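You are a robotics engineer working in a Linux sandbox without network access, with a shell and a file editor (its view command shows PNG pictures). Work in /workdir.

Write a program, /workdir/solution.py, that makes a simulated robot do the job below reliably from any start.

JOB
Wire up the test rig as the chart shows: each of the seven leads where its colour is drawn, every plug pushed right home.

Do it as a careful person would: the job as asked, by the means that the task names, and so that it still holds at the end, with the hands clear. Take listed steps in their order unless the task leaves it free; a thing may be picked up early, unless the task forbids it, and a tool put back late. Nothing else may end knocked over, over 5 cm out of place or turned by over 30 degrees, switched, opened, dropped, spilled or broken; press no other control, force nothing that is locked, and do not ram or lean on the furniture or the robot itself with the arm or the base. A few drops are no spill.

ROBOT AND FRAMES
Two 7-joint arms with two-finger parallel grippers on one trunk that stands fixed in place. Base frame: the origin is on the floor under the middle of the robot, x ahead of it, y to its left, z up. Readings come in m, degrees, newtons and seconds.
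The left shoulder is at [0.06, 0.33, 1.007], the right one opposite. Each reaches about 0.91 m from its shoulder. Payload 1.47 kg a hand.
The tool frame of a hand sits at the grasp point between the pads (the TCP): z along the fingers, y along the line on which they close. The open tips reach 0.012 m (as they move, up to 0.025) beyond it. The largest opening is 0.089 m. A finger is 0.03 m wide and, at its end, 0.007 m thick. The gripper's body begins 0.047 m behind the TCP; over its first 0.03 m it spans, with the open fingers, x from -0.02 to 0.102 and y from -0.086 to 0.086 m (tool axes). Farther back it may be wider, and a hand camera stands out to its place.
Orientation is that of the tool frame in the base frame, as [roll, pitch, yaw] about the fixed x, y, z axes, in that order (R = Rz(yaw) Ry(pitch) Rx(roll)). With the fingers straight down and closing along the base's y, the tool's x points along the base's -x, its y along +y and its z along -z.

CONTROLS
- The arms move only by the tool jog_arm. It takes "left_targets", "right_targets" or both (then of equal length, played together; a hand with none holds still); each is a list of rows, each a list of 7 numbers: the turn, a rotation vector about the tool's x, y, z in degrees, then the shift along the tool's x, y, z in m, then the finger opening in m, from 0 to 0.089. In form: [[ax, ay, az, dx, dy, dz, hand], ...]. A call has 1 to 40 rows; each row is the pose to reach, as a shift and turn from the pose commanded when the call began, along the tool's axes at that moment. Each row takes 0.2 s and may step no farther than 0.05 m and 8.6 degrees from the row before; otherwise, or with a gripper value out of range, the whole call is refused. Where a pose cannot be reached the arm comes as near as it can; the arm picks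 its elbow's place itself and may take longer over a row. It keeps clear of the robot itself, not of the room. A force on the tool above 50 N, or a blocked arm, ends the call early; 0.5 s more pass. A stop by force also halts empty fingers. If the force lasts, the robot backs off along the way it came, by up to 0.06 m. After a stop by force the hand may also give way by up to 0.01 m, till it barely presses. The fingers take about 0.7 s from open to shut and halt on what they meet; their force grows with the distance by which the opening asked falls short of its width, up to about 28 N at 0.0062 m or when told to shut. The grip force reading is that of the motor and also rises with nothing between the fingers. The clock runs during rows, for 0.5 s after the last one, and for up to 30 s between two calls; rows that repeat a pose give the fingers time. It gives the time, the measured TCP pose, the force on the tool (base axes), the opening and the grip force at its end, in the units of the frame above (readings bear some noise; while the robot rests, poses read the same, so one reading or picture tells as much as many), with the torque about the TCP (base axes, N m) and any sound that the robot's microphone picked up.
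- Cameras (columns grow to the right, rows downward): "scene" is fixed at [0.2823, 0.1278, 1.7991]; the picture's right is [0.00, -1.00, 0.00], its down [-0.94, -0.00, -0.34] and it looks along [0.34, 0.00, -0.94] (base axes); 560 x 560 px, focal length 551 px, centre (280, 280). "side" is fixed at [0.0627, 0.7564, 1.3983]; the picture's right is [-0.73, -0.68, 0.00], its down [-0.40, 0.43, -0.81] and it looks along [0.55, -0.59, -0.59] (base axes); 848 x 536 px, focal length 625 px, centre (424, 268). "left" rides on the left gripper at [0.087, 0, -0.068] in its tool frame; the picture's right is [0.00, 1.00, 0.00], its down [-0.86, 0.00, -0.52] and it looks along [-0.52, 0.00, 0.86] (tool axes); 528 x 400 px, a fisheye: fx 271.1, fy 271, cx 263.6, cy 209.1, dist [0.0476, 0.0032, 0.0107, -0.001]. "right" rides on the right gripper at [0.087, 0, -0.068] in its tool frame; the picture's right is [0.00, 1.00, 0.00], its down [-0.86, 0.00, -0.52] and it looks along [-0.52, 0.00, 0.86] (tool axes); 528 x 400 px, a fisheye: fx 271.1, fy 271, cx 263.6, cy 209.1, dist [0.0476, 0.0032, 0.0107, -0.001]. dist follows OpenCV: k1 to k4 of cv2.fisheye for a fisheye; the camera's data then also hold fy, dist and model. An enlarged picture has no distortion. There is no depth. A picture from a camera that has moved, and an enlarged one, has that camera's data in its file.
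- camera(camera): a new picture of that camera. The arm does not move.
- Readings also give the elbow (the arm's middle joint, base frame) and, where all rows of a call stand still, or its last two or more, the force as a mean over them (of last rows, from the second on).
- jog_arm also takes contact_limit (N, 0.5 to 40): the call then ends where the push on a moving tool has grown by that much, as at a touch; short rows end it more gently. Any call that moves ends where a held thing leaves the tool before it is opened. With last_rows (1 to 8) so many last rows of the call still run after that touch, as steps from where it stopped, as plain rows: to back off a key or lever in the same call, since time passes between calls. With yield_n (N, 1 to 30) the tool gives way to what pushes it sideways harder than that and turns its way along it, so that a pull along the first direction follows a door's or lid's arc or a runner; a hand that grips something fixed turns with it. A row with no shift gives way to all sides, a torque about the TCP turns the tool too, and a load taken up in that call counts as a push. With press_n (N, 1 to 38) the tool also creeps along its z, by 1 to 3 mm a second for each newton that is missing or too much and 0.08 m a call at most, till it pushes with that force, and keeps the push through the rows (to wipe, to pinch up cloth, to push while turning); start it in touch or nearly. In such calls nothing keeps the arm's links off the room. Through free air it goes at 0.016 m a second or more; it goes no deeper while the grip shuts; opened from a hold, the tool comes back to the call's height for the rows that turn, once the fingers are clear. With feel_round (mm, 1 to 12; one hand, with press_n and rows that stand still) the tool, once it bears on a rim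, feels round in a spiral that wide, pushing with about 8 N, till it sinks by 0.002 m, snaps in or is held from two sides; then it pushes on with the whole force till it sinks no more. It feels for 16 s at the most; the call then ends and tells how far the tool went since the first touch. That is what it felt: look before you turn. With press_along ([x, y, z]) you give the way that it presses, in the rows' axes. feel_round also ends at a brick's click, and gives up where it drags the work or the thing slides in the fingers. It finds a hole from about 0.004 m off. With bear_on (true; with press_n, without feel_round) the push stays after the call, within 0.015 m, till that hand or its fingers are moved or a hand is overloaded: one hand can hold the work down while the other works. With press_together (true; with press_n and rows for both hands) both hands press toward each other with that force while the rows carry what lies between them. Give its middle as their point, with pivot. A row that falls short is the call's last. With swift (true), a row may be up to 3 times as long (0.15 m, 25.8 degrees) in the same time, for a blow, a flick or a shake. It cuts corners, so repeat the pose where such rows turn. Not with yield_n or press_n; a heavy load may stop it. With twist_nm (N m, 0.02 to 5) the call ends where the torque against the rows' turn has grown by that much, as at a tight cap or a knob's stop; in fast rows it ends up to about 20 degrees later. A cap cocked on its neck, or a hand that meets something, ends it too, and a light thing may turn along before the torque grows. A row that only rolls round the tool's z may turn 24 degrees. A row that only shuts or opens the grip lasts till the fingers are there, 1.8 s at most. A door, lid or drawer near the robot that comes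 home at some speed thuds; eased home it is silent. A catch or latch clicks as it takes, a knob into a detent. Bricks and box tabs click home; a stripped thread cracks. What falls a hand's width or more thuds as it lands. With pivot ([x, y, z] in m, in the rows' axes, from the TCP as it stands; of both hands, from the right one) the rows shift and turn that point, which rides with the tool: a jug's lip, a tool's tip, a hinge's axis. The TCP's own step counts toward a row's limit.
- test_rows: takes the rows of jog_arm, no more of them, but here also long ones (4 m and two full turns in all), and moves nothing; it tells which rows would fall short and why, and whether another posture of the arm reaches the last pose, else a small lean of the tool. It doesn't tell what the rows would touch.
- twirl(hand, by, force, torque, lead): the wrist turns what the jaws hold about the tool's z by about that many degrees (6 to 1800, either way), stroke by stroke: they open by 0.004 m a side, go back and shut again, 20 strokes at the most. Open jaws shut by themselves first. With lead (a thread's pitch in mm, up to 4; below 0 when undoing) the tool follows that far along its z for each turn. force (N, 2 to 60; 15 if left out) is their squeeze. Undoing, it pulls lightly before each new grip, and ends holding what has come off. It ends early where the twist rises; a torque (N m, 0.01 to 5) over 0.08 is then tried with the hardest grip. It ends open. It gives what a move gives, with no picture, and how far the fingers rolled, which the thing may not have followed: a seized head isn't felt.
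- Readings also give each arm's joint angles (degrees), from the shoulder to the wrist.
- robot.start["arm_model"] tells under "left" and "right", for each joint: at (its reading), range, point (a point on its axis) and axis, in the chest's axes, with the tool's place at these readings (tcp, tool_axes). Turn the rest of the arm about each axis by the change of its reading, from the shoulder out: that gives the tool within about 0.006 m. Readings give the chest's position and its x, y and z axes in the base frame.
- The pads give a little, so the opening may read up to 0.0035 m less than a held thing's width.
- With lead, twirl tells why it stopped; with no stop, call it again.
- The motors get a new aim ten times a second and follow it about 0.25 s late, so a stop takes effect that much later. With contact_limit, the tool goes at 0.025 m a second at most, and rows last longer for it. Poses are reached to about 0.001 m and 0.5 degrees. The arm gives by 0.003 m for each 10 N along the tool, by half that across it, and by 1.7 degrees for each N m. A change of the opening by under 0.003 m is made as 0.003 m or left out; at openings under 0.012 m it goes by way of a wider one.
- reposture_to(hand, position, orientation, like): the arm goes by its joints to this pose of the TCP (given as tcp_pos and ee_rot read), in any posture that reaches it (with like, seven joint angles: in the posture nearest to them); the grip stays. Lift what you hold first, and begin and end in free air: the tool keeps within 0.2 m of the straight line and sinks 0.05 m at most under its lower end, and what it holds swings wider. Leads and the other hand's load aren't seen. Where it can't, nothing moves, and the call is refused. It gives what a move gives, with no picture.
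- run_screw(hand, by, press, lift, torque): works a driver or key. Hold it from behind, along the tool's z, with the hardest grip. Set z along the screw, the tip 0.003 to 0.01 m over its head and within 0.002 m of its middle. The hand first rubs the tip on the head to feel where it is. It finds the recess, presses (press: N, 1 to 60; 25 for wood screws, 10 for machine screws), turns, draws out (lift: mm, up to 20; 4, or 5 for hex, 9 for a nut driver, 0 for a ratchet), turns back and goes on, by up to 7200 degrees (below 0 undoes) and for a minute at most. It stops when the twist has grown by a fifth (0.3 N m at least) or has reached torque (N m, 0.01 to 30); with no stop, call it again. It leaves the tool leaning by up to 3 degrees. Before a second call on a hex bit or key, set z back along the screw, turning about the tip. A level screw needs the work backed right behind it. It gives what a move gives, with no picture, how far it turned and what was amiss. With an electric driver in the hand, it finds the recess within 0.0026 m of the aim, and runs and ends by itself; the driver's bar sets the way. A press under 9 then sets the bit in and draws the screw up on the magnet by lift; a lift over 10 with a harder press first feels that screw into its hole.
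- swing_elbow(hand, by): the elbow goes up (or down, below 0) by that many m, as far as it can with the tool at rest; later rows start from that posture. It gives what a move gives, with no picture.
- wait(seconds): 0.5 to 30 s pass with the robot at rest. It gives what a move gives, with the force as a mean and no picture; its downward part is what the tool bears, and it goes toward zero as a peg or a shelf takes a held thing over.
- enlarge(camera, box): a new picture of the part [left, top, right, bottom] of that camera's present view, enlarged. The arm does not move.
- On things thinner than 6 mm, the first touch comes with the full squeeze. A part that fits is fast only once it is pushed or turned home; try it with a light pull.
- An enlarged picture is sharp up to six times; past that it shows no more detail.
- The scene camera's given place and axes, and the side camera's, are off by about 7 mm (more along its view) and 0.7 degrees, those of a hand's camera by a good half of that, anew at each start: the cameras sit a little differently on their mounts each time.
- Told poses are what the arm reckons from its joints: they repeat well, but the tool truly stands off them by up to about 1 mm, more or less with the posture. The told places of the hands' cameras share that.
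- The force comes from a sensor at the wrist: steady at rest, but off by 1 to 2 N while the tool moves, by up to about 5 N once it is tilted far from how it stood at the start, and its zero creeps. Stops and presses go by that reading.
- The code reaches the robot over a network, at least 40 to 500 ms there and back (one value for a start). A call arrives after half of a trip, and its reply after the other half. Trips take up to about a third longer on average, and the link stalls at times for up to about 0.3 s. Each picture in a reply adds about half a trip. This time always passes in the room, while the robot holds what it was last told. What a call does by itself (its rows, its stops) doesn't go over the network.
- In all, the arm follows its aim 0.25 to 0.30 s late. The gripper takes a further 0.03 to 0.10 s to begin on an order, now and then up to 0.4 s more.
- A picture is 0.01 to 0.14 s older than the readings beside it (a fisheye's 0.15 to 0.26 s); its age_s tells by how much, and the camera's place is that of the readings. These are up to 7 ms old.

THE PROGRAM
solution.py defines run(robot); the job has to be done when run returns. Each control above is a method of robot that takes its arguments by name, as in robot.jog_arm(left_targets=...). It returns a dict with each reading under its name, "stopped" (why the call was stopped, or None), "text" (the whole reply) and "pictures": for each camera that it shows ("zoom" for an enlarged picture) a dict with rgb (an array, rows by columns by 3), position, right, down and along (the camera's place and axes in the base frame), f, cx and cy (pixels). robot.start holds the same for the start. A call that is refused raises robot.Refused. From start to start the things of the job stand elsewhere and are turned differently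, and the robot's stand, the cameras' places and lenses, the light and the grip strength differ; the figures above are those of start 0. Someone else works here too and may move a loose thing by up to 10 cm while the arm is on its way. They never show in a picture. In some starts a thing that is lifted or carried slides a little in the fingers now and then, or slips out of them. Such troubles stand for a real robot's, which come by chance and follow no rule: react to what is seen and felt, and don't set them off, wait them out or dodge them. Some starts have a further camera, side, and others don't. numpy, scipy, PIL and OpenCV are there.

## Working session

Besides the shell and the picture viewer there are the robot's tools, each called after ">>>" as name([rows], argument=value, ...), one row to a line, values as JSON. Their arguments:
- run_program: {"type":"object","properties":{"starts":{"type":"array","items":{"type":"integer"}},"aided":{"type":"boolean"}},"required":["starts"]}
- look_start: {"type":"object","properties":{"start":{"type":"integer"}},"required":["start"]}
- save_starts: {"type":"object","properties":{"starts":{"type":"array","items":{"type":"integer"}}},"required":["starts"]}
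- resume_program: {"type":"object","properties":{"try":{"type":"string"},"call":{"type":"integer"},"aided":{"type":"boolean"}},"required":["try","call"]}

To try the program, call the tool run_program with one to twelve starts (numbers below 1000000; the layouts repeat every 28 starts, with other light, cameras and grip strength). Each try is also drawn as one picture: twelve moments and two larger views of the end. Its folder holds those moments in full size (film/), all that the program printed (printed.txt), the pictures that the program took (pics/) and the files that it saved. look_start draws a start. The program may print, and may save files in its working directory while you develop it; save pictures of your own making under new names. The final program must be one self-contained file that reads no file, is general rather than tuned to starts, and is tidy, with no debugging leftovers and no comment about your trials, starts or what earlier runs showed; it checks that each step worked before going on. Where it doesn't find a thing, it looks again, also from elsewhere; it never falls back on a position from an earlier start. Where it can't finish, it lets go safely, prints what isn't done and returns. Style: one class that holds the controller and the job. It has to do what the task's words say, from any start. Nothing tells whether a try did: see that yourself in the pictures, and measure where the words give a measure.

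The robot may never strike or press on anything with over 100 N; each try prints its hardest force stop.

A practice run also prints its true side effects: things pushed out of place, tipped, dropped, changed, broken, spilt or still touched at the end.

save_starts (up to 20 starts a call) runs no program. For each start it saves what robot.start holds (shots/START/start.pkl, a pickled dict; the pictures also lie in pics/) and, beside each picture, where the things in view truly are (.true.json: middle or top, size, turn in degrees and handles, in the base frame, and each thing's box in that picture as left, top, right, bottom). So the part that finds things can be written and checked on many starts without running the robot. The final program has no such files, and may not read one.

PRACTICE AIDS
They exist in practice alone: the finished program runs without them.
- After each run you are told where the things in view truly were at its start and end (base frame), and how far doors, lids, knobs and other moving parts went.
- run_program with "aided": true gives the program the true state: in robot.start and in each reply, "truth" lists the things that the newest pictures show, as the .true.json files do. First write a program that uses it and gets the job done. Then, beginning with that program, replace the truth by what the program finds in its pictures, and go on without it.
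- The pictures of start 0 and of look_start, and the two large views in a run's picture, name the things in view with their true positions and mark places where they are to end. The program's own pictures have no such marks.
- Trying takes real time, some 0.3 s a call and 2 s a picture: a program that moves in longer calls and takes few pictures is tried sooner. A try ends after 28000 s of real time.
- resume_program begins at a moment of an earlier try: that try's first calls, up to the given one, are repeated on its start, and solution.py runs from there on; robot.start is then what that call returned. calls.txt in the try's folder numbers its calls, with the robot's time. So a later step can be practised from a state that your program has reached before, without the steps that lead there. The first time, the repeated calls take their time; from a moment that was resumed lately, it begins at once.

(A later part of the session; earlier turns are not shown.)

View /workdir/tmp/m.png

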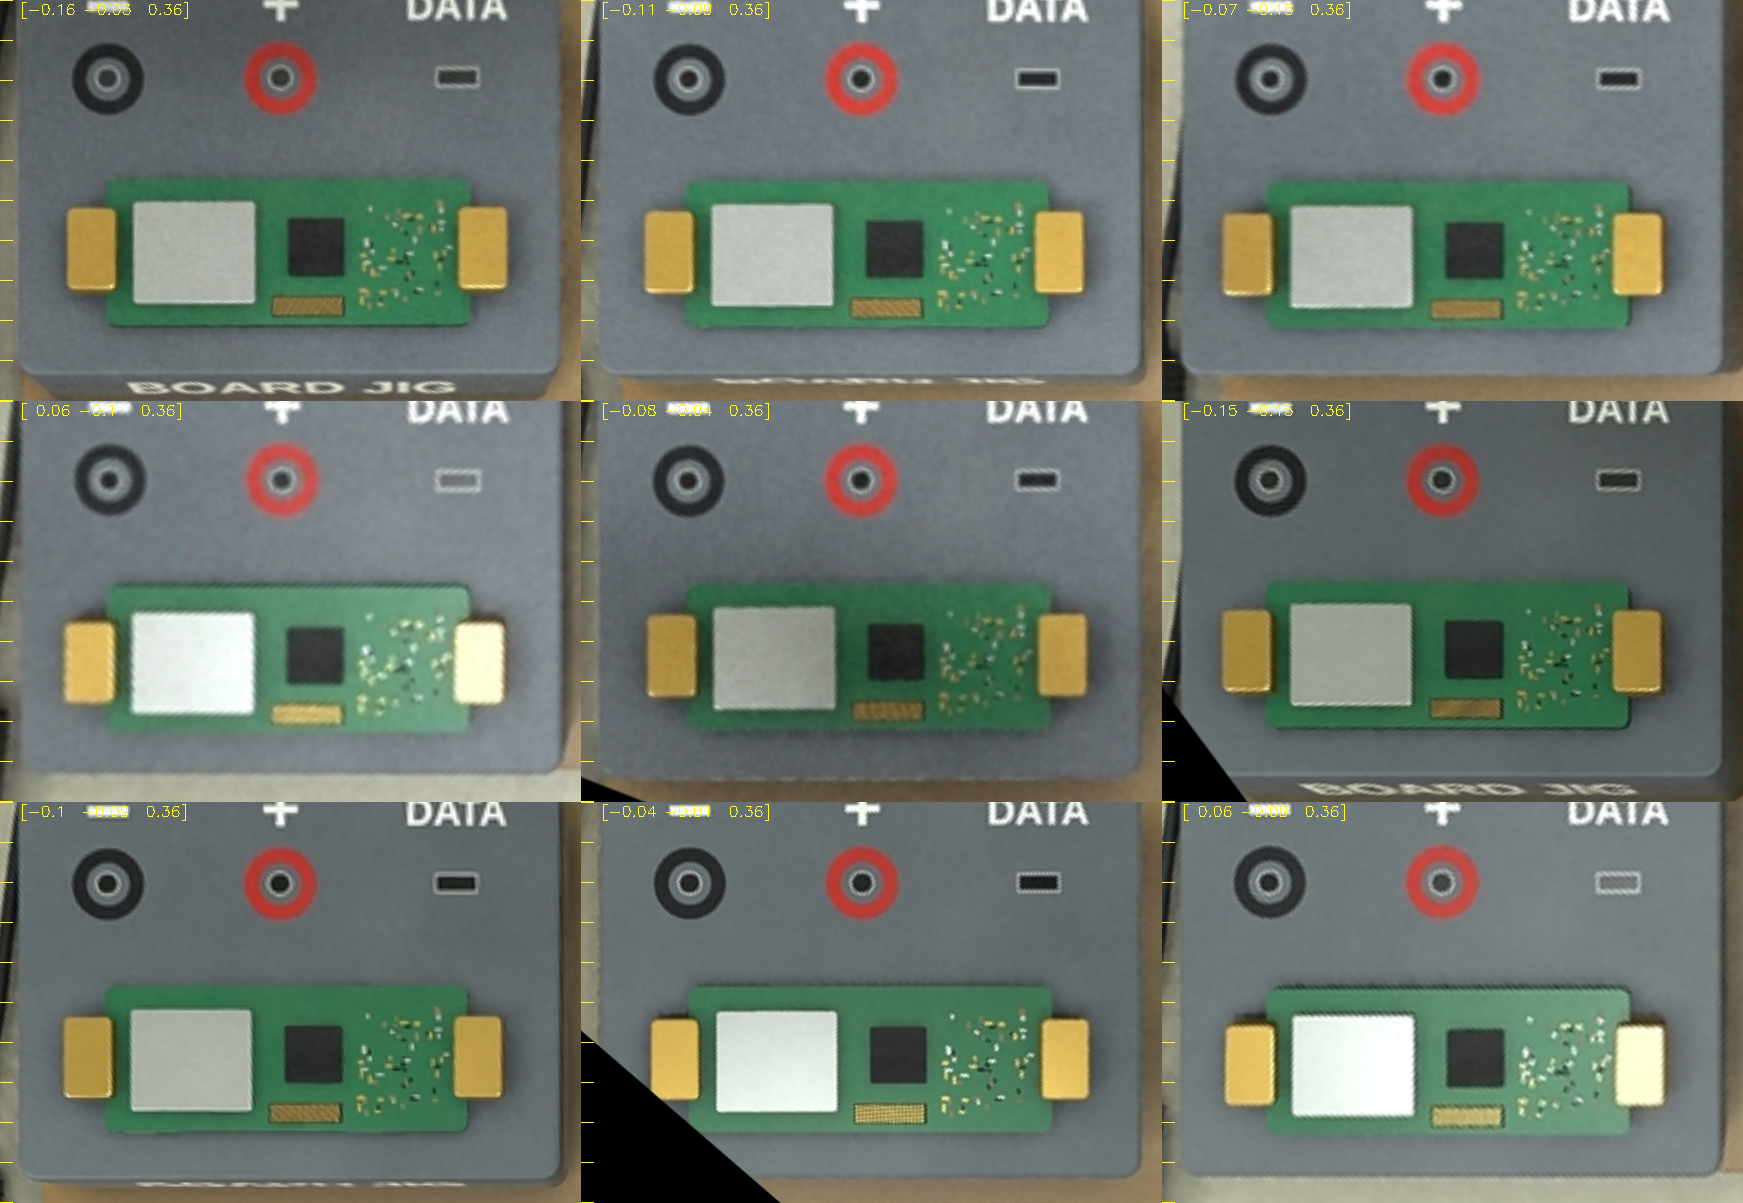

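```bash
cd /workdir && wc -l dev/main.py && sed -n 1,420p dev/main.py
```

```text
1182 dev/main.py
"""Wires up the test rig: each plug is found, gripped at a slant and pushed home in its socket.

Everything is planned in the rig's frame: its origin lies on the table under the jig's + socket,
x points away from the robot, y to its left and z up. A pose of a hand is [x, y, z, yaw, lean,
roll] in m and degrees. Its point is the toe, the corner of the fingertips on the camera's side.
At yaw 0 the camera is on the side away from the robot, and a positive lean tips the fingers away
from the robot. A lying plug has the yaw of the hand that grips it with the camera over its cable.
"""
from collections import Counter
from functools import lru_cache
from itertools import product

import cv2
import numpy as np
from scipy import ndimage
from scipy.optimize import least_squares
from scipy.spatial.transform import Rotation

# The chart: each lead's colour and its sockets.
LEADS = {
    "red": ("supply +", "meter A"),
    "black": ("supply -", "jig -"),
    "yellow": ("jig +", "meter COM"),
    "grey": ("supply 12V", "hub 12V"),
    "white": ("jig DATA", "hub 1"),
    "green": ("purple phone", "hub 2"),
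    "blue": ("pink phone", "hub 3"),
}
COLOURS = {socket: colour for colour, sockets in LEADS.items() for socket in sockets}
# What each hand fills. A cable arches away from the robot, so a socket comes after those behind it.
ORDER = {
    "left": ("supply +", "meter A", "supply -", "jig -", "supply 12V", "jig +", "meter COM", "hub 12V"),
    "right": ("jig DATA", "hub 1", "purple phone", "hub 2", "pink phone", "hub 3"),
}
# Faces that carry sockets: x from, x to, y from, y to, height, colour.
FACES = {
    "jig": (-0.072, 0.030, -0.069, 0.065, 0.037, (95, 98, 108)),
    "hub": (-0.050, 0.010, -0.249, -0.102, 0.0355, (165, 168, 176)),
    "supply": (0.083, 0.212, -0.045, 0.065, 0.0708, (190, 187, 175)),
    "meter": (0.083, 0.212, -0.136, -0.054, 0.0448, (195, 105, 35)),
    "pink": (0.107, 0.116, -0.221, -0.156, 0.1495, (200, 130, 150)),
    "purple": (0.180, 0.189, -0.241, -0.176, 0.1497, (100, 65, 150)),
}
# Sockets: face, x, y, kind of plug.
SOCKETS = {
    "jig -": ("jig", 0.0, 0.0432, "banana"),
    "jig +": ("jig", 0.0, 0.0, "banana"),
    "jig DATA": ("jig", 0.0, -0.0442, "C"),
    "hub 12V": ("hub", -0.0238, -0.1224, "barrel"),
    "hub 1": ("hub", -0.0238, -0.1586, "A"),
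    "hub 2": ("hub", -0.0238, -0.1936, "A"),
    "hub 3": ("hub", -0.0238, -0.2288, "A"),
    "supply +": ("supply", 0.1005, 0.0463, "banana"),
    "supply -": ("supply", 0.1005, 0.0111, "banana"),
    "supply 12V": ("supply", 0.1005, -0.0240, "barrel"),
    "meter A": ("meter", 0.1005, -0.0752, "banana"),
    "meter COM": ("meter", 0.1005, -0.1134, "banana"),
    "pink phone": ("pink", 0.1116, -0.1885, "C"),
    "purple phone": ("purple", 0.1848, -0.2085, "C"),
}
RED_RINGS = ("jig +", "supply +", "meter A")
# The table, and the rest of the rig (board, circuit, knobs, phone stands), as x, x, y, y, height.
TABLE = (-0.149, 0.5, -0.9, 0.408, 0.0)
FITTINGS = [
    (-0.083, 0.218, -0.258, 0.071, 0.010),
    (-0.064, -0.024, -0.058, 0.056, 0.045),
    (0.135, 0.167, -0.030, 0.052, 0.090),
    (0.135, 0.165, -0.110, -0.080, 0.060),
    (0.097, 0.126, -0.228, -0.149, 0.052),
    (0.170, 0.199, -0.248, -0.169, 0.052),
]
# The room that belongs to the neighbouring work places.
NEIGHBOURS = [
    (-0.11, 0.5, -0.9, -0.607, 0.05),
    (0.13, 0.5, -0.9, -0.607, 0.28),
    (-0.02, 0.5, 0.42, 0.7, 0.04),
]
# Plugs as they lie: width, height and length of the body, and length of the metal tip.
PLUGS = {
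    "banana": (0.012, 0.012, 0.032, 0.016),
    "barrel": (0.012, 0.012, 0.028, 0.010),
    "A": (0.017, 0.009, 0.027, 0.008),
    "C": (0.013, 0.008, 0.024, 0.006),
    "A on edge": (0.009, 0.017, 0.027, 0.008),
    "C on edge": (0.008, 0.013, 0.024, 0.006),
}
# The width and height of their metal tips.
TIPS = {"banana": (0.004, 0.004), "barrel": (0.0055, 0.0055), "A": (0.012, 0.0045), "C": (0.0083, 0.0026)}
# Colours against the table's, as logarithms of red over green and of blue over green.
TINTS = {"red": (1.12, 0.0), "yellow": (0.12, -1.21), "green": (-0.84, -0.49), "blue": (-0.57, 0.75)}
SIDE = {"left": 1, "right": -1}
OTHER = {"left": "right", "right": "left"}
TABLE_HEIGHT = 0.75
MIDDLE = -0.095  # of the rig, in y
CELL = 0.002
OPEN = 0.089
SLANT = 30.0  # of the fingers from upright, when they grip a lying plug to push it in
TOE = np.array([0.015, 0.0, 0.025])  # in the tool frame
CAMERA = np.array([0.087, 0.0, -0.068])
CAMERA_AXES = np.array([[0.0, 1.0, 0.0], [-0.856, 0.0, -0.517], [-0.517, 0.0, 0.856]])
UP = np.array([0.0, 0.0, 1.0])


def heading(yaw):
    """Where the tip of a lying plug points, and the direction across it."""
    cos, sin = np.cos(np.radians(yaw)), np.sin(np.radians(yaw))
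    return np.array([-cos, -sin, 0.0]), np.array([-sin, cos, 0.0])


def attitude(pose):
    turn = Rotation.from_euler("ZXY", [pose[3], pose[5], -pose[4]], degrees=True)
    return turn.as_matrix() * [1, -1, -1]


def raised(pose, by):
    return pose + np.array([0, 0, by, 0, 0, 0])


def wrapped(angle):
    return (angle + 180) % 360 - 180


def mesh(x0, x1, y0, y1, step):
    xs = x0 + step * np.arange(round((x1 - x0) / step) + 1)
    ys = y0 + step * np.arange(round((y1 - y0) / step) + 1)
    return np.meshgrid(xs, ys, indexing="ij")


def points(x, y, z):
    return np.stack(np.broadcast_arrays(x, y, z), -1)


def project(picture, where):
    """Pixels at which a picture shows points."""
    seen = (np.asarray(where) - picture["position"]) @ picture["axes"].T
    if picture.get("model") == "fisheye":
        radius = np.maximum(np.hypot(seen[..., 0], seen[..., 1]), 1e-9)
        angle = np.arctan2(radius, seen[..., 2])
        scale = angle * np.polyval([*picture["dist"][::-1], 1], angle ** 2) / radius
    else:
        scale = 1 / np.maximum(seen[..., 2], 1e-6)
    focal = picture["f"], picture.get("fy", picture["f"])
    return seen[..., :2] * scale[..., None] * focal + (picture["cx"], picture["cy"])


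def sample(picture, where):
    """A picture's colours at a grid of points; black where it does not show them."""
    pixels = np.clip(project(picture, where), -9, 9999).astype(np.float32)
    return cv2.remap(picture["rgb"], pixels, None, cv2.INTER_LINEAR).astype(np.float32)


def shades(rgb):
    """Brightness, red over green and blue over green, as logarithms."""
    logs = np.log(rgb + 6)
    return points(logs.mean(-1), logs[..., 0] - logs[..., 1], logs[..., 2] - logs[..., 1])


def ramp(value, low, high):
    return np.clip((value - low) / (high - low), 0, 1)


class Wiring:
    """The controller of both arms, and the job."""

    def __init__(self, robot):
        self.robot = robot
        self.state = dict(robot.start)
        self.lens = {hand: robot.start["pictures"][hand] for hand in SIDE}
        self.joints = {hand: np.array(robot.start["arm_model"][hand]["point"]) for hand in SIDE}
        self.origin, self.axes = np.array([0.55, 0.13, TABLE_HEIGHT]), np.eye(3)
        self.mount = {hand: np.zeros(6) for hand in SIDE}
        self.gap = {hand: OPEN for hand in SIDE}
        self.sockets = {name: np.array([x, y, FACES[face][4]])
                        for name, (face, x, y, _) in SOCKETS.items()}
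        self.filled = {}  # socket: the pose in which a hand grips the plug that stands in it
        self.misses = {hand: [np.zeros(2)] for hand in SIDE}  # how far beside its aim each hole was
        self.snapped = False
        self.table = {}  # the table's shade as each hand's camera sees it
        self.yaw = {hand: -180.0 * side for hand, side in SIDE.items()}
        self.map_room()

    # ---------------------------------------------------------------- the room

    def map_room(self):
        """Height maps of what a plug can lie on, and of what a hand has to stay above."""
        x, y = self.cells = mesh(-0.4, 0.5, -0.9, 0.7, CELL)

        def heights(boxes):
            return np.max([np.where((x >= x0) & (x <= x1) & (y >= y0) & (y <= y1), top, -0.5)
                           for x0, x1, y0, y1, top, *_ in boxes], axis=0)

        self.ground = heights([TABLE, *FITTINGS, *FACES.values()])
        chart = np.where((y > -0.2) & (x > 0.195), np.minimum((x - 0.195) * 1.8, 0.27), -0.5)
        solid = np.max([self.ground, heights(NEIGHBOURS), chart], axis=0)
        self.solid = ndimage.maximum_filter(solid, 3)

    def height(self, table, x, y):
        rows = np.clip(np.rint((x + 0.4) / CELL).astype(int), 0, table.shape[0] - 1)
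        columns = np.clip(np.rint((y + 0.9) / CELL).astype(int), 0, table.shape[1] - 1)
        return table[rows, columns]

    def obstacles(self, cables=False):
        """The height map with the plugs that stand in the rig, and the arches of their cables."""
        x, y = self.cells
        table = self.solid
        for name in self.filled:
            place = self.sockets[name]
            distance = np.hypot(x - place[0], y - place[1])
            above = np.minimum(0.08, 0.11 - distance) if cables else np.where(distance < 0.011, 0.045, -1)
            table = np.maximum(table, place[2] + above)
        return table

    @staticmethod
    def hand_boxes(gap):
        """The hand as boxes along the tool's axes, from its toe; the fingers come first."""
        half = gap / 2
        boxes = np.reshape([(-0.015, 0.015, half, half + 0.007, -0.045, 0.025),
                            (-0.010, 0.010, half + 0.007, half + 0.014, -0.045, 0.017),
                            (-0.010, 0.010, 0.03, 0.053 + 0.75 * half, -0.065, -0.028),
                            (-0.030, 0.030, 0.0, 0.054, -0.100, -0.047),
                            (-0.038, 0.038, 0.0, 0.054, -0.160, -0.100),
                            (-0.058, -0.030, 0.0, 0.020, -0.122, -0.080),
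                            (0.074, 0.102, 0.0, 0.014, -0.095, -0.061),
                            (-0.050, 0.050, 0.0, 0.050, -0.290, -0.170)], (-1, 3, 2))
        return [box * [[1], [side], [1]] - TOE[:, None] for box in boxes for side in (1, -1)]

    @classmethod
    @lru_cache
    def outline(cls, gap, boxes=None, spacing=0.014):
        """Points on the hand, or on its first boxes."""
        cloud = []
        for box in cls.hand_boxes(gap)[:boxes]:
            axes = [np.linspace(a, b, 2 + int(abs(b - a) / spacing)) for a, b in box]
            cloud += [p for p in product(*axes) if any(v in (a[0], a[-1]) for v, a in zip(p, axes))]
        return np.array(cloud)

    def clearance(self, pose, outline, table):
        """How far the hand stays above a height map."""
        x, y, z = (outline @ attitude(pose).T + pose[:3]).T
        return (z - self.height(table, x, y)).min()

    # ---------------------------------------------------------------- moving

    def call(self, name, **arguments):
        reply = getattr(self.robot, name)(**arguments)
        self.state.update(reply)
        self.snapped |= "snap" in reply["text"]
        return reply

    def tool(self, pose):
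        """The TCP and the tool's axes in the base frame."""
        axes = self.axes @ attitude(pose)
        return self.origin + self.axes @ pose[:3] - axes @ TOE, axes

    def pose(self, hand):
        """The pose that a hand reports."""
        axes = Rotation.from_euler("xyz", self.state[hand + "_ee_rot"], degrees=True).as_matrix()
        toe = (np.array(self.state[hand + "_tcp_pos"]) + axes @ TOE - self.origin) @ self.axes
        turn = Rotation.from_matrix(self.axes.T @ axes * [1, -1, -1])
        yaw, roll, pitch = turn.as_euler("ZXY", degrees=True)
        return np.array([*toe, self.yaw[hand] + wrapped(yaw - self.yaw[hand]), -pitch, roll])

    def steps(self, hand, way, step, turn):
        poses = [self.pose(hand)]
        for pose in way:
            change = pose - poses[-1]
            count = max(np.linalg.norm(change[:3]) / step, np.linalg.norm(change[3:]) / turn)
            poses += list(np.linspace(poses[-1], pose, int(np.ceil(count - 1e-6)) + 1)[1:])
        return poses[1:] or poses

    def rows(self, hand, poses, gaps=None):
        place, axes = self.tool(self.pose(hand))
        rows, last = [], np.zeros(3)
        for pose, gap in zip(poses, gaps or [self.gap[hand]] * len(poses)):
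            there, turned = self.tool(pose)
            turn = Rotation.from_matrix(axes.T @ turned).as_rotvec(degrees=True)
            if np.linalg.norm(turn - last) > 180:
                turn = turn - 360 * turn / np.linalg.norm(turn)
            rows.append([float(v) for v in (*turn, *(there - place) @ axes, gap)])
            last = turn
        return {hand + "_targets": rows}

    def move(self, hand, *way, gap=None, step=0.04, **options):
        """Moves through poses; returns why it stopped short, or None."""
        if gap is not None:
            self.gap[hand] = gap
        poses = self.steps(hand, way, step, 7.0)
        while poses:
            part, poses = poses[:39], poses[39:]
            rows = self.rows(hand, part + part[-1:])
            self.yaw[hand] = (self.pose(hand)[3] + part[-1][3]) / 2
            stopped = self.call("jog_arm", **rows, **options)["stopped"]
            self.yaw[hand] = self.pose(hand)[3]
            if stopped:
                return stopped
        return None

    def go(self, hand, *way, **options):
        """A move through free air, which has to arrive."""
        for part in (way, way[-1:]):
            stopped = self.move(hand, *part, **options)
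            miss = self.pose(hand) - way[-1]
            if stopped:
                break
            if np.linalg.norm(miss[:3]) < 0.003 and np.linalg.norm(miss[3:]) < 2.5:
                return
        raise RuntimeError(f"the {hand} hand did not arrive ({stopped or 'out of reach'})")

    def fingers(self, hand, gap):
        """Opens or shuts the fingers where they are; returns the opening reached."""
        self.gap[hand] = gap = min(gap, OPEN)
        self.call("jog_arm", **{hand + "_targets": [[0, 0, 0, 0, 0, 0, gap]] * 2})
        return self.state[hand + "_finger_gap"]

    def in_reach(self, hand, pose, spare=0.025):
        """A quick guess whether the arm is long enough and its wrist turns far enough."""
        shoulder, _, _, elbow, wrist, _, flange = self.joints[hand]
        upper, fore = np.linalg.norm(elbow - shoulder), np.linalg.norm(wrist - elbow)
        offset = np.linalg.norm((flange - wrist)[:2])
        place, axes = self.tool(pose)
        way = place - 0.247 * axes[:, 2] - shoulder - self.state["chest position"]
        along = way @ axes[:, 2]
        span = np.hypot(along, np.linalg.norm(way - along * axes[:, 2]) - offset)
        if not 0.12 < span < upper + fore - spare:
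            return False
        swing = np.degrees(np.arccos((fore ** 2 + span ** 2 - upper ** 2) / (2 * fore * span)))
        turn = SIDE[hand] * (pose[3] - np.degrees(np.arctan2(way[1], way[0])))
        return -185 - 0.7 * swing < turn < 110

    def can_follow(self, hand, way):
        """Asks the robot whether the arm can follow these poses from where it is."""
        poses = self.steps(hand, way, 0.25, 40.0)[:40]
        try:
            reply = self.robot.test_rows(**self.rows(hand, poses))
        except self.robot.Refused:
            return False
        return "fall short" not in reply["text"]

    def route(self, hand, start, end, gap):
        """Poses that lead from one pose to another, within reach and high over what lies between."""
        table, outline = self.obstacles(cables=True), self.outline(gap)
        for lean in (-90, 0, 20, 40):
            tops = [np.array([*pose[:2], 0, pose[3], max(pose[4], lean), pose[5]]) for pose in (start, end)]
            needed = 0.045 - min(self.clearance(pose, outline, table) for pose in np.linspace(*tops, 15))
            tops[0][2], tops[1][2] = max(needed, start[2]), max(needed, end[2])
            if all(self.in_reach(hand, pose, 0.015) for pose in np.linspace(*tops, 5)):
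                break
        up, down = (raised(pose, min(top[2] - pose[2], 0.05)) for pose, top in zip((start, end), tops))
        return [up, *tops, down, end]

    def travel(self, hand, end, gap=OPEN):
        way = self.route(hand, self.pose(hand), end, max(gap, self.gap[hand]))
        if self.pose(hand)[2] < 0.05 and gap != self.gap[hand]:
            self.go(hand, way.pop(0))
        self.go(hand, *way, gap=gap)

    def station(self, ahead, aside, height, yaw, lean):
        """A pose that far ahead of the robot and that far to the left of the rig's middle."""
        return np.array([ahead - self.origin[0], MIDDLE + aside, height, yaw, lean, 0])

    def rest(self, hand):
        """Takes the arm aside, into a posture with the elbow out and far from the joints' ends."""
        side, here = SIDE[hand], self.pose(hand)
        pose = self.station(0.33, 0.47 * side - self.origin[1] - MIDDLE, 0.3, -90 * side, 0)
        if here[2] < 0.28:
            ways = [self.route(hand, here, pose, OPEN)]
            ways += [[here + [ahead, 0, rise, 0, lean, 0], np.array([*here[:2], 0.3, here[3], 0, 0])]
                     for ahead, rise, lean in product((0, 0.04, -0.04), (0.08, 0.03), (0, -20, 20))]
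            self.move(hand, *next((way for way in ways if self.can_follow(hand, way)), ways[0]))
        place, axes = self.tool(pose)
        self.call("reposture_to", hand=hand, position=place.tolist(),
                  orientation=Rotation.from_matrix(axes).as_euler("xyz", degrees=True).tolist(),
                  like=[-60, 30, 60, 120, -50, 60, -50])
        self.yaw[hand] = pose[3]

    def touch_down(self, hand, pose, lowest=-0.003):
        """Lowers the hand over a pose till it meets something; returns how far above it that is."""
        fast = np.arange(self.pose(hand)[2] - pose[2], 0.007, -0.004)[1:]
        heights = [*fast, *np.arange(0.007, lowest, -0.0015), lowest]
        self.move(hand, *[raised(pose, height) for height in heights], contact_limit=3)
        return self.pose(hand)[2] - pose[2]

    # ---------------------------------------------------------------- looking

    def photograph(self, hand, about=None, radius=None):
        """A picture from a hand's camera, enlarged round a point if one is given."""
        if about is None:
            picture = self.call("camera", camera=hand)["pictures"][hand]
        else:
            pose = self.pose(hand)
            lens = dict(self.lens[hand], position=pose[:3] + attitude(pose) @ (CAMERA - TOE),
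                        axes=CAMERA_AXES @ attitude(pose).T)
            size = np.array(lens["rgb"].shape[1::-1])
            half = min(lens["f"] * np.arctan(radius / np.linalg.norm(about - lens["position"])),
                       size[1] / 2)
            middle = np.clip(project(lens, about), half, size - half)
            box = [int(v) for v in (*middle - half, *middle + half)]
            picture = self.call("enlarge", camera=hand, box=box)["pictures"]["zoom"]
        return dict(picture, hand=hand, pose=self.pose(hand), gap=self.state[hand + "_finger_gap"])

    def placed(self, picture, mount=None):
        """A picture with its camera's true place and axes in the rig's frame."""
        mount = self.mount[picture["hand"]] if mount is None else mount
        axes = np.array([picture["right"], picture["down"], picture["along"]])
        position = (picture["position"] + mount[:3] @ axes - self.origin) @ self.axes
        axes = Rotation.from_rotvec(mount[3:]).as_matrix() @ axes @ self.axes
        return dict(picture, position=position, axes=axes)

    def aim(self, hand, target, height, yaws, leans=(18, 8, -4, -16, -28)):
        """Brings the camera that high over a point's level, to see it past the fingers."""
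        table, outline = self.obstacles(cables=True), self.outline(OPEN)
        ray = np.array([-np.sin(np.radians(20)), 0, np.cos(np.radians(20))])
        poses = []
        for lean, yaw, more in sorted(product(leans, yaws, (0, 0.05, 0.1)), key=lambda choice: (
                abs(choice[0] - leans[0]) + abs(choice[1] - yaws[0]) / 5 + 250 * choice[2])):
            pose = np.array([0, 0, 0, yaw, lean, 0.0])
            sight = attitude(pose) @ ray
            pose[:3] = target + sight * (height + more) / sight[2] - attitude(pose) @ (CAMERA - TOE)
            if self.in_reach(hand, pose) and self.clearance(pose, outline, table) > 0.015:
                poses.append(pose)
```

```bash
cd /workdir && sed -n 420,800p dev/main.py
```

```text
                poses.append(pose)
        for index, pose in enumerate(poses[:2] + poses[:12:2]):
            if index == 2:
                self.rest(hand)
            if self.can_follow(hand, self.route(hand, self.pose(hand), pose, OPEN)):
                self.travel(hand, pose)
                return True
        return False

    # ---------------------------------------------------------------- finding the rig

    @staticmethod
    def drawing(face, x, y):
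        """What a face of the rig looks like at a grid of points."""
        x0, x1, y0, y1, _, colour = FACES[face]
        dark, metal, red, wood = (38, 38, 40), (150, 150, 150), (190, 45, 40), (140, 105, 60)
        image = np.full(x.shape + (3,), wood, np.float32)
        image[(x > x0) & (x < x1) & (y > y0) & (y < y1)] = colour
        for name, (owner, sx, sy, kind) in SOCKETS.items():
            if owner != face:
                continue
            radius = np.hypot(x - sx, y - sy)
            if kind == "banana":
                image[(radius > 0.005) & (radius < 0.00875)] = red if name in RED_RINGS else dark
                image[radius < 0.0023] = dark
            elif kind == "barrel":
                image[radius < 0.0035] = dark
            else:
                deep, wide = (0.0027, 0.0065) if kind == "A" else (0.0017, 0.0046)
                beyond = np.maximum(abs(x - sx) - deep, abs(y - sy) - wide)
                image[beyond < 0.0008] = metal
                image[beyond < 0] = dark
        return image

    def guess_rig(self, pictures):
        """Moves the frame to where the faces match these pictures best."""
        step, reach, best = 0.003, 75, (-np.inf,)
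        weights = np.float32([0.12, 1, 1])
        for yaw in range(-16, 17, 4):
            turn = Rotation.from_euler("z", yaw, degrees=True).as_matrix()
            score = 0
            for face, picture in product(("jig", "hub", "supply", "meter"), pictures):
                x0, x1, y0, y1, top, _ = FACES[face]
                x, y = mesh(x0 - 0.012, x1 + 0.012, y0 - 0.012, y1 + 0.012, step)
                pattern = cv2.GaussianBlur(shades(self.drawing(face, x, y)) * weights, (0, 0), 0.8)
                x, y = mesh(x[0, 0] - reach * step, x[-1, 0] + reach * step,
                            y[0, 0] - reach * step, y[0, -1] + reach * step, step)
                image = shades(sample(self.placed(picture), points(x, y, top) @ turn.T)) * weights
                match = cv2.matchTemplate(image, pattern, cv2.TM_CCOEFF_NORMED)
                score = score + cv2.dilate(match, np.ones((3, 3)))
            if score.max() > best[0]:
                best = score.max(), np.unravel_index(score.argmax(), score.shape), turn
        _, cell, turn = best
        self.axes = self.axes @ turn
        self.origin = self.origin + self.axes @ [*(np.array(cell) - reach) * step, 0]

    def spot_socket(self, picture, name, reach):
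        """The pixel at which a socket shows within reach of its expected place, or None."""
        face, sx, sy, _ = SOCKETS[name]
        step = 0.00025
        deep = 0.004 if "phone" in name else 0.011
        pattern = self.drawing(face, *mesh(sx - deep, sx + deep, sy - 0.011, sy + 0.011, step))
        x, y = mesh(-deep - reach, deep + reach, -0.011 - reach, 0.011 + reach, step)
        match = cv2.matchTemplate(sample(picture, points(x, y, 0) + self.sockets[name]),
                                  cv2.GaussianBlur(pattern, (0, 0), 2), cv2.TM_CCOEFF_NORMED)
        if match.max() < 0.7:
            return None
        shift = np.array(np.unravel_index(match.argmax(), match.shape)) * step - reach
        return project(picture, self.sockets[name] + [*shift, 0])

    def fit_rig(self, pictures, reach):
        """Fits the rig's place and the cameras' mounts to the sockets; tells if they agree."""
        sightings = []
        for picture in pictures:
            placed = self.placed(picture)
            pixels = {name: self.spot_socket(placed, name, reach) for name in SOCKETS}
            pixels = {name: pixel for name, pixel in pixels.items() if pixel is not None}
            if len(pixels) >= 3:
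                sightings.append((picture, np.array([self.sockets[name] for name in pixels]),
                                  np.array(list(pixels.values()))))
        if not sightings:
            return False
        origin, axes = self.origin, self.axes

        def misses(values):
            self.origin = origin + values[:3]
            self.axes = axes @ Rotation.from_rotvec(values[3] * UP).as_matrix()
            self.mount = {"left": values[4:10], "right": values[10:]}
            errors = [(project(self.placed(picture), places) - pixels).ravel() / picture["f"] / 0.002
                      for picture, places, pixels in sightings]
            priors = values[4:] / np.tile([0.002] * 3 + [0.004] * 3, 2)
            level = np.full(30, (self.origin[2] - TABLE_HEIGHT) / 0.0015)
            return np.concatenate([*errors, priors, level])

        guess = np.concatenate([np.zeros(4), self.mount["left"], self.mount["right"]])
        errors = misses(least_squares(misses, guess, loss="soft_l1", x_scale=0.001).x)
        counts = [sum(len(places) for picture, places, _ in sightings if picture["hand"] == hand)
                  for hand in {picture["hand"] for picture in pictures}]
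        return min(counts) >= 15 and np.median(abs(errors)) < 1.2

    def survey(self):
        """Finds the rig and calibrates both hand cameras on it."""
        first = [dict(self.lens[hand], hand=hand) for hand in SIDE]
        for hand in SIDE:
            self.rest(hand)
        middle = np.array([0.06, -0.09, 0.05])
        self.guess_rig(first)
        for attempt in range(3):
            pictures = []
            for hand, side in SIDE.items():
                way = self.origin + middle - self.joints[hand][0]
                bearing = np.degrees(np.arctan2(way[1], way[0])) * side
                for yaw, leans in ((-165, (-16, -28)), (-150, (12, 2, -8, -20, -35)), (-110, (8, -4, -16, -28)),
                                   (-75, (-12, -24)), (-35, (18, 8, 30, 42)), (10, (45, 55))):
                    yaws = [side * (bearing + yaw + 12 * attempt + more) for more in (0, 15, -15)]
                    if self.aim(hand, middle, 0.31, yaws, leans):
                        pictures.append(self.photograph(hand, middle, 0.19))
                self.rest(hand)
            if attempt:
                self.guess_rig(pictures)
            if [self.fit_rig(pictures, reach) for reach in (0.014, 0.006, 0.003)][-1]:
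                bare = points(*mesh(-0.135, -0.1, -0.25, 0.07, 0.005), 0)
                for hand in SIDE:
                    rgb = np.vstack([sample(self.placed(picture), bare)
                                     for picture in pictures if picture["hand"] == hand])
                    self.table[hand] = np.median(shades(rgb[rgb.min(-1) > 60]), axis=0)
                return
            self.mount = {hand: np.zeros(6) for hand in SIDE}
        raise RuntimeError("the rig was not found")

    # ---------------------------------------------------------------- finding plugs

    def hidden(self, eye, where, pose, gap):
        """Which of these points the fingers of a hand in that pose hide from an eye."""
        axes = attitude(pose)
        rays = ((where - eye) @ axes).astype(np.float32) + 1e-9
        eye, hidden = (eye - pose[:3]) @ axes, False
        for box in self.hand_boxes(gap)[:6]:
            one, other = ((side - eye).astype(np.float32) / rays for side in box.T)
            enter, leave = np.minimum(one, other).max(-1), np.maximum(one, other).min(-1)
            hidden = hidden | (np.maximum(enter, 0) < np.minimum(leave, 1))
        return hidden

    def view(self, picture, middle, radius, step):
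        """A grid on the ground, and how much each point of it looks like each lead's colour."""
        picture = self.placed(picture)
        x, y = mesh(middle[0] - radius, middle[0] + radius, middle[1] - radius, middle[1] + radius, step)
        ground = self.height(self.ground, x, y)
        where = points(x, y, np.maximum(ground, 0) + 0.008)
        rgb = sample(picture, where)
        shade = shades(rgb)
        shade[..., 1:] = cv2.GaussianBlur(shade[..., 1:], (0, 0), 1.0)
        shown = (rgb.sum(-1) > 0) & (ground >= 0) & (self.height(self.solid, x, y) < ground + 0.05)
        shown &= ~self.hidden(picture["position"], where, picture["pose"], picture["gap"])
        sight = picture["position"] - where
        for rise in np.arange(0.002, 0.15, 0.006):
            back = sight[..., :2] * rise / sight[..., 2:]
            shown &= self.height(self.ground, x + back[..., 0], y + back[..., 1]) < where[..., 2] + rise
        bare = shown & (ground == 0) & (shade[..., 0] > np.percentile(shade[..., 0], 90) - 0.9)
        table = np.median(shade[bare if bare.sum() > 100 else slice(None)].reshape(-1, 3), axis=0)
        bare &= abs(shade - table)[..., 1:].max(-1) < 0.3
        skip = round(0.004 / step)
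        coarse = np.where(bare[..., None], shade, table)[::skip, ::skip]
        shade -= cv2.resize(ndimage.median_filter(coarse, (13, 13, 1), mode="reflect"), x.shape[::-1])
        light, tint = shade[..., 0], shade[..., 1:]
        strength, coolness = np.linalg.norm(tint, axis=-1), tint[..., 1] - tint[..., 0]
        maps = {}
        for colour, wanted in TINTS.items():
            share = tint @ wanted / np.dot(wanted, wanted)
            agreement = share * np.linalg.norm(wanted) / (strength + 1e-6)
            maps[colour] = ramp(share, 0.25, 0.6) * ramp(agreement, 0.82, 0.92)
        plain = ramp(strength, 0.32, 0.22) * (ground < 0.02)
        maps["black"] = plain * ramp(light, -0.35, -0.7) * ramp(coolness, -0.01, 0.07)
        maps["white"] = plain * ramp(coolness, 0.03, 0.085) * ramp(light, -0.15, 0.05)
        maps["grey"] = (plain * ramp(coolness, 0.045, 0.12)
                        * ramp(light, -0.75, -0.55) * ramp(light, 0.25, 0.12))
        return dict(x=x, y=y, step=step,
                    maps={colour: (like * shown).astype(np.float32) for colour, like in maps.items()})

    @staticmethod
    @lru_cache(None)
    def plug_pattern(kind, yaw, step):
        """Weights that reward a plug's body and tail, and punish its colour all round it."""
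        width, _, length, tip = PLUGS[kind]
        grid = points(*mesh(-0.04, 0.04, -0.04, 0.04, step), 0)
        along, across = (grid @ direction for direction in heading(yaw))
        across, end, side = abs(across), length / 2, width / 2

        def patch(back, front, inner, outer):
            inside = (ramp(along - back, -step / 2, step / 2) * ramp(front - along, -step / 2, step / 2)
                      * ramp(outer - across, -step / 2, step / 2) * (across >= inner))
            return inside / inside.sum()

        return (patch(-end, end, 0, side)
                - 0.6 * patch(-end, end, side + 0.0005, side + 0.004)
                - 0.25 * patch(end, end + 0.004, side - 0.002, side + 0.002)
                - 0.2 * patch(-end - 0.005, -end, 0.004, side + 0.002)
                + 0.25 * patch(-end - 0.016, -end, 0, 0.002)
                - 0.2 * patch(end + tip, end + tip + 0.008, 0, 0.004)).astype(np.float32)

    def detect(self, view, colour, kinds, yaws):
        """The loose plugs of a colour that a view shows, best first."""
        x, y, like = view["x"], view["y"], view["maps"][colour]
        best = np.full(like.shape, -np.inf)
        choice = np.zeros(like.shape, int)
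        choices = list(product(kinds, yaws))
        for index, (kind, yaw) in enumerate(choices):
            score = cv2.filter2D(like, -1, self.plug_pattern(kind, yaw, view["step"]),
                                 borderType=cv2.BORDER_CONSTANT)
            choice[score > best] = index
            best = np.maximum(best, score)
        for name in self.filled:
            best[np.hypot(x - self.sockets[name][0], y - self.sockets[name][1]) < 0.02] = -np.inf
        plugs = []
        while len(plugs) < 5 and best.max() > 0.45:
            cell = np.unravel_index(best.argmax(), best.shape)
            kind, yaw = choices[choice[cell]]
            place = np.array([x[cell], y[cell], max(self.height(self.ground, x[cell], y[cell]), 0)])
            plugs.append(dict(colour=colour, kind=kind, place=place, yaw=yaw, score=best[cell], view=view))
            along, across = ((points(x, y, 0) - place) @ way for way in heading(yaw))
            best[(along > -0.032) & (along < 0.025) & (abs(across) < 0.011)] = -np.inf
        return plugs

    def find_plugs(self, hand, colour, kinds, wanted):
        """Searches the hand's side of the table, then looks at the likeliest plugs from close by.

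        Returns the wide view, and the plugs of the wanted kind that a close view shows.
        """
        side, first = SIDE[hand], None
        shapes = [shape for shape in PLUGS if shape.split()[0] in kinds]
        for x, y, yaw in ((0.02, 0.32, -60), (0.05, 0.19, -100), (0.03, 0.03, -30), (0.1, 0.38, 0)):
            target = np.array([x, MIDDLE + side * y, 0])
            if not self.aim(hand, target, 0.33, [side * (yaw + more) for more in (0, 30, -30)]):
                continue
            wide = self.view(self.photograph(hand), target, 0.24, 0.001)
            first = first or wide
            guesses = self.detect(wide, colour, shapes, range(0, 360, 10))
            guesses.sort(key=lambda plug: 0.3 * (plug["place"][2] > 0.02) - plug["score"]
                         - 0.15 * (plug["kind"] == wanted))
            doubtful = []
            for guess in guesses[:3]:
                plugs = [plug for plug in self.look_closely(hand, shapes, guess)
                         if plug["kind"] == wanted or plug["kind"].endswith("on edge")]
                if plugs and plugs[0]["score"] > 0.85:
                    return first, [plug for plug in plugs if plug["score"] > 0.85]
                doubtful += [plug for plug in plugs if plug["score"] > 0.68]
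            if doubtful:
                return first, [max(doubtful, key=lambda plug: plug["score"])]
        return first, []

    def look_closely(self, hand, shapes, guess):
        """The plugs that a close picture shows round the place of a guessed one."""
        side, place = SIDE[hand], guess["place"]
        yaw = np.clip(side * self.hand_yaw(hand, guess["yaw"]), -120, 40)
        if not self.aim(hand, place, 0.2, [side * (yaw + more) for more in (0, -25, 25, -55, 55)]):
            return []
        view = self.view(self.photograph(hand, place, 0.085), place, 0.08, 0.0005)
        return [plug for plug in self.detect(view, guess["colour"], shapes, range(0, 360, 4))
                if np.linalg.norm(plug["place"] - place) < 0.05]

    @staticmethod
    def lookup(view, image, spots):
        rows, columns = (np.rint((spots[..., axis] - view[name][0, 0]) / view["step"]).astype(int)
                         .clip(0, len(image) - 1) for axis, name in enumerate("xy"))
        return image[rows, columns]

    def litter(self, view, plug):
        """How high cables and plugs, other than this plug, lie at each point of a view."""
        def disc(size):
            return cv2.getStructuringElement(cv2.MORPH_ELLIPSE, (round(size / view["step"] / 2) * 2 + 1,) * 2)

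        width, _, length = PLUGS[plug["kind"]][:3]
        along, across = (abs((points(view["x"], view["y"], 0) - plug["place"]) @ way)
                         for way in heading(plug["yaw"]))
        beyond = np.maximum(along - length / 2, across - width / 2)
        own = view["maps"][plug["colour"]] > 0.5
        others = (np.max(list(view["maps"].values()), axis=0) > 0.5) & ~own
        own, others = (cv2.morphologyEx(mask.astype(np.uint8), cv2.MORPH_OPEN, disc(0.002))
                       for mask in (own & (beyond > 0.0015), others))
        thick = cv2.morphologyEx(own | others, cv2.MORPH_OPEN, disc(0.0075))
        crossing = cv2.dilate(others * (beyond < -0.002), disc(0.026)) & others
        return np.maximum((thick | crossing) * 0.012, (own | others) * 0.0045)

    def clutter(self, view, litter, place, yaw, kind):
        """The mean height of the litter in the room that the fingers need round a lying plug."""
        width, _, length, tip = PLUGS[kind]
        along, across = mesh(-length / 2 - 0.015, length / 2 + tip, -width / 2 - 0.015,
                             width / 2 + 0.015, 0.002)
        forward, sideways = heading(yaw)
        spots = place + along[..., None] * forward + across[..., None] * sideways
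        return (self.lookup(view, litter, spots) * ((along > -length / 2) | (abs(across) > 0.007))).mean()

    # ---------------------------------------------------------------- moving a plug that lies badly

    @staticmethod
    def hand_yaw(hand, yaw):
        """The same direction as a yaw within the range of a hand."""
        return SIDE[hand] * ((SIDE[hand] * yaw + 240) % 360 - 240)

    def fits(self, hand, pose, gap, table):
        """Whether the hand can come down into a pose."""
        return (self.in_reach(hand, pose) and self.in_reach(hand, raised(pose, 0.06))
                and self.clearance(raised(pose, 0.002), self.outline(gap), table) > 0)

    def rests_on(self, plug, litter, pose, gap):
        """How far above a pose the fingers would come to rest on litter, and how much they meet."""
        spots = self.outline(gap, 4, 0.003) @ attitude(pose).T + pose[:3]
        depths = self.lookup(plug["view"], litter, spots) + plug["place"][2] - spots[:, 2]
        return max(depths.max(), 0), (depths > 0.001).sum()

    def steep_grips(self, hand, plug):
        """Costs, poses and openings with which the hand can take a plug from above."""
        width, thickness = PLUGS[plug["kind"]][:2]
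        forward, sideways = heading(plug["yaw"])
        table, litter, grips = self.obstacles(), self.litter(plug["view"], plug), []
        for flip, (lean, ahead), roll, shift, (room, aside) in product(
                (0, 180), ((-20, 0.007), (-8, 0.013), (8, 0.017), (20, 0.021), (35, 0.023)),
                (0, -10, 10, -20, 20), (0, 0.007, -0.007),
                ((0.01, 0), (0.01, 0.0025), (0.01, -0.0025), (0.005, 0))):
            yaw, gap = self.hand_yaw(hand, plug["yaw"] + flip), width + room
            place = plug["place"] + shift * forward + aside * sideways - ahead * heading(yaw)[0]
            pose = np.array([*place, yaw, lean, roll])
            pose[2] -= (self.outline(gap) @ attitude(pose)[2]).min()
            height, amount = self.rests_on(plug, litter, pose, gap)
            higher = height + ((gap + width) / 2 + 0.007) * np.sin(np.radians(abs(roll)))
            if higher < thickness - 0.003 and self.fits(hand, pose, gap, table):
                caught = self.rests_on(plug, litter, pose, width + 0.003)[1]
                grips.append((flip / 300 + abs(lean) / 80 + abs(roll) / 10 + abs(shift) * 70
                              + abs(aside) * 100 + (0.01 - room) * 100 + height * 200
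                              + np.sqrt(amount + caught) / 5, pose, gap))
        return sorted(grips, key=lambda grip: grip[0])

    def free_places(self, hand, plug, wide, tether):
        """Costs, places and turns by which a plug would come to lie in the open."""
        side, kind, places = SIDE[hand], plug["kind"], []
        litter = self.litter(wide, plug)
        litter[(wide["maps"][plug["colour"]] > 0.5) & (litter < 0.01)] *= 0.3
        for x, y, turn in product(np.arange(-0.105, 0.06, 0.015), np.arange(0.205, 0.47, 0.015),
                                  (0, -30, 30, -60, 60)):
            place, yaw = np.array([x, MIDDLE + side * y, 0]), plug["yaw"] + turn
            way, tail = place - plug["place"], place - 0.05 * heading(yaw)[0]
            if np.linalg.norm(way) > 0.025:
                places.append((abs(turn) / 60 + np.linalg.norm(way) * 4 + max(-way @ heading(yaw)[0], 0) * 8
                               + 5000 * self.clutter(wide, litter, place, yaw, kind)
                               + ramp(y, 0.25, 0.2) + 0.4 * ramp(x, -0.085, -0.105) + ramp(x, 0, 0.1)
                               + 15 * max(np.linalg.norm(tail - tether) - 0.24, 0), place, turn))
        table, good = self.obstacles(), []
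        for cost, place, turn in sorted(places, key=lambda choice: choice[0]):
            yaw, pull = plug["yaw"] + turn, tether - place
            swing = np.clip(wrapped(np.degrees(np.arctan2(pull[1], pull[0])) - yaw), -30, 30)
            slants = [self.slant_pose(hand, dict(plug, place=place, yaw=yaw + more), 0.028)
                      for more in (0, -12, 12, swing)]
            if len(good) < 30 and all(self.fits(hand, slant, 0.03, table) for slant in slants):
                good.append((cost, place, turn))
        return good

    def shift(self, hand, plug, wide, tether):
        """Carries a plug to a free place; False if the hand has no way to do so."""
        width, thickness = PLUGS[plug["kind"]][:2]
        table, plans = self.obstacles(), []
        for (cost, grip, gap), (more, place, turn) in product(
                self.steep_grips(hand, plug)[:20], self.free_places(hand, plug, wide, tether)):
            spin = Rotation.from_euler("z", turn, degrees=True)
            put = np.array([*place + spin.apply(grip[:3] - plug["place"]), grip[3] + turn, *grip[4:]])
            if self.fits(hand, put, gap, table):
                plans.append((cost + more, grip, gap, put, plug["yaw"] + turn))
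        plans.sort(key=lambda plan: plan[0])
        for _, grip, gap, put, yaw in plans[:2] + plans[2::max(len(plans) // 8, 1)]:
            if self.can_follow(hand, [raised(grip, 0.06), grip, raised(put, 0.04), put]):
                break
        else:
            return False
        met = self.reach_for(hand, grip, gap, thickness - 0.003)
        if self.fingers(hand, 0) < 0.0025:
            raise RuntimeError("the fingers shut on nothing")
        lead_in = raised(put, 0.02 + met) - [*0.03 * heading(yaw)[0], 0, 0, 0]
        lift = max(0.025 - self.clearance(pose, self.outline(width), table) + pose[2]
                   for pose in np.linspace(grip, lead_in, 15))
        self.go(hand, *[raised(pose, lift - pose[2]) for pose in (grip, lead_in)], lead_in,
                raised(put, 0.012 + met), step=0.03)
        self.touch_down(hand, put)
```

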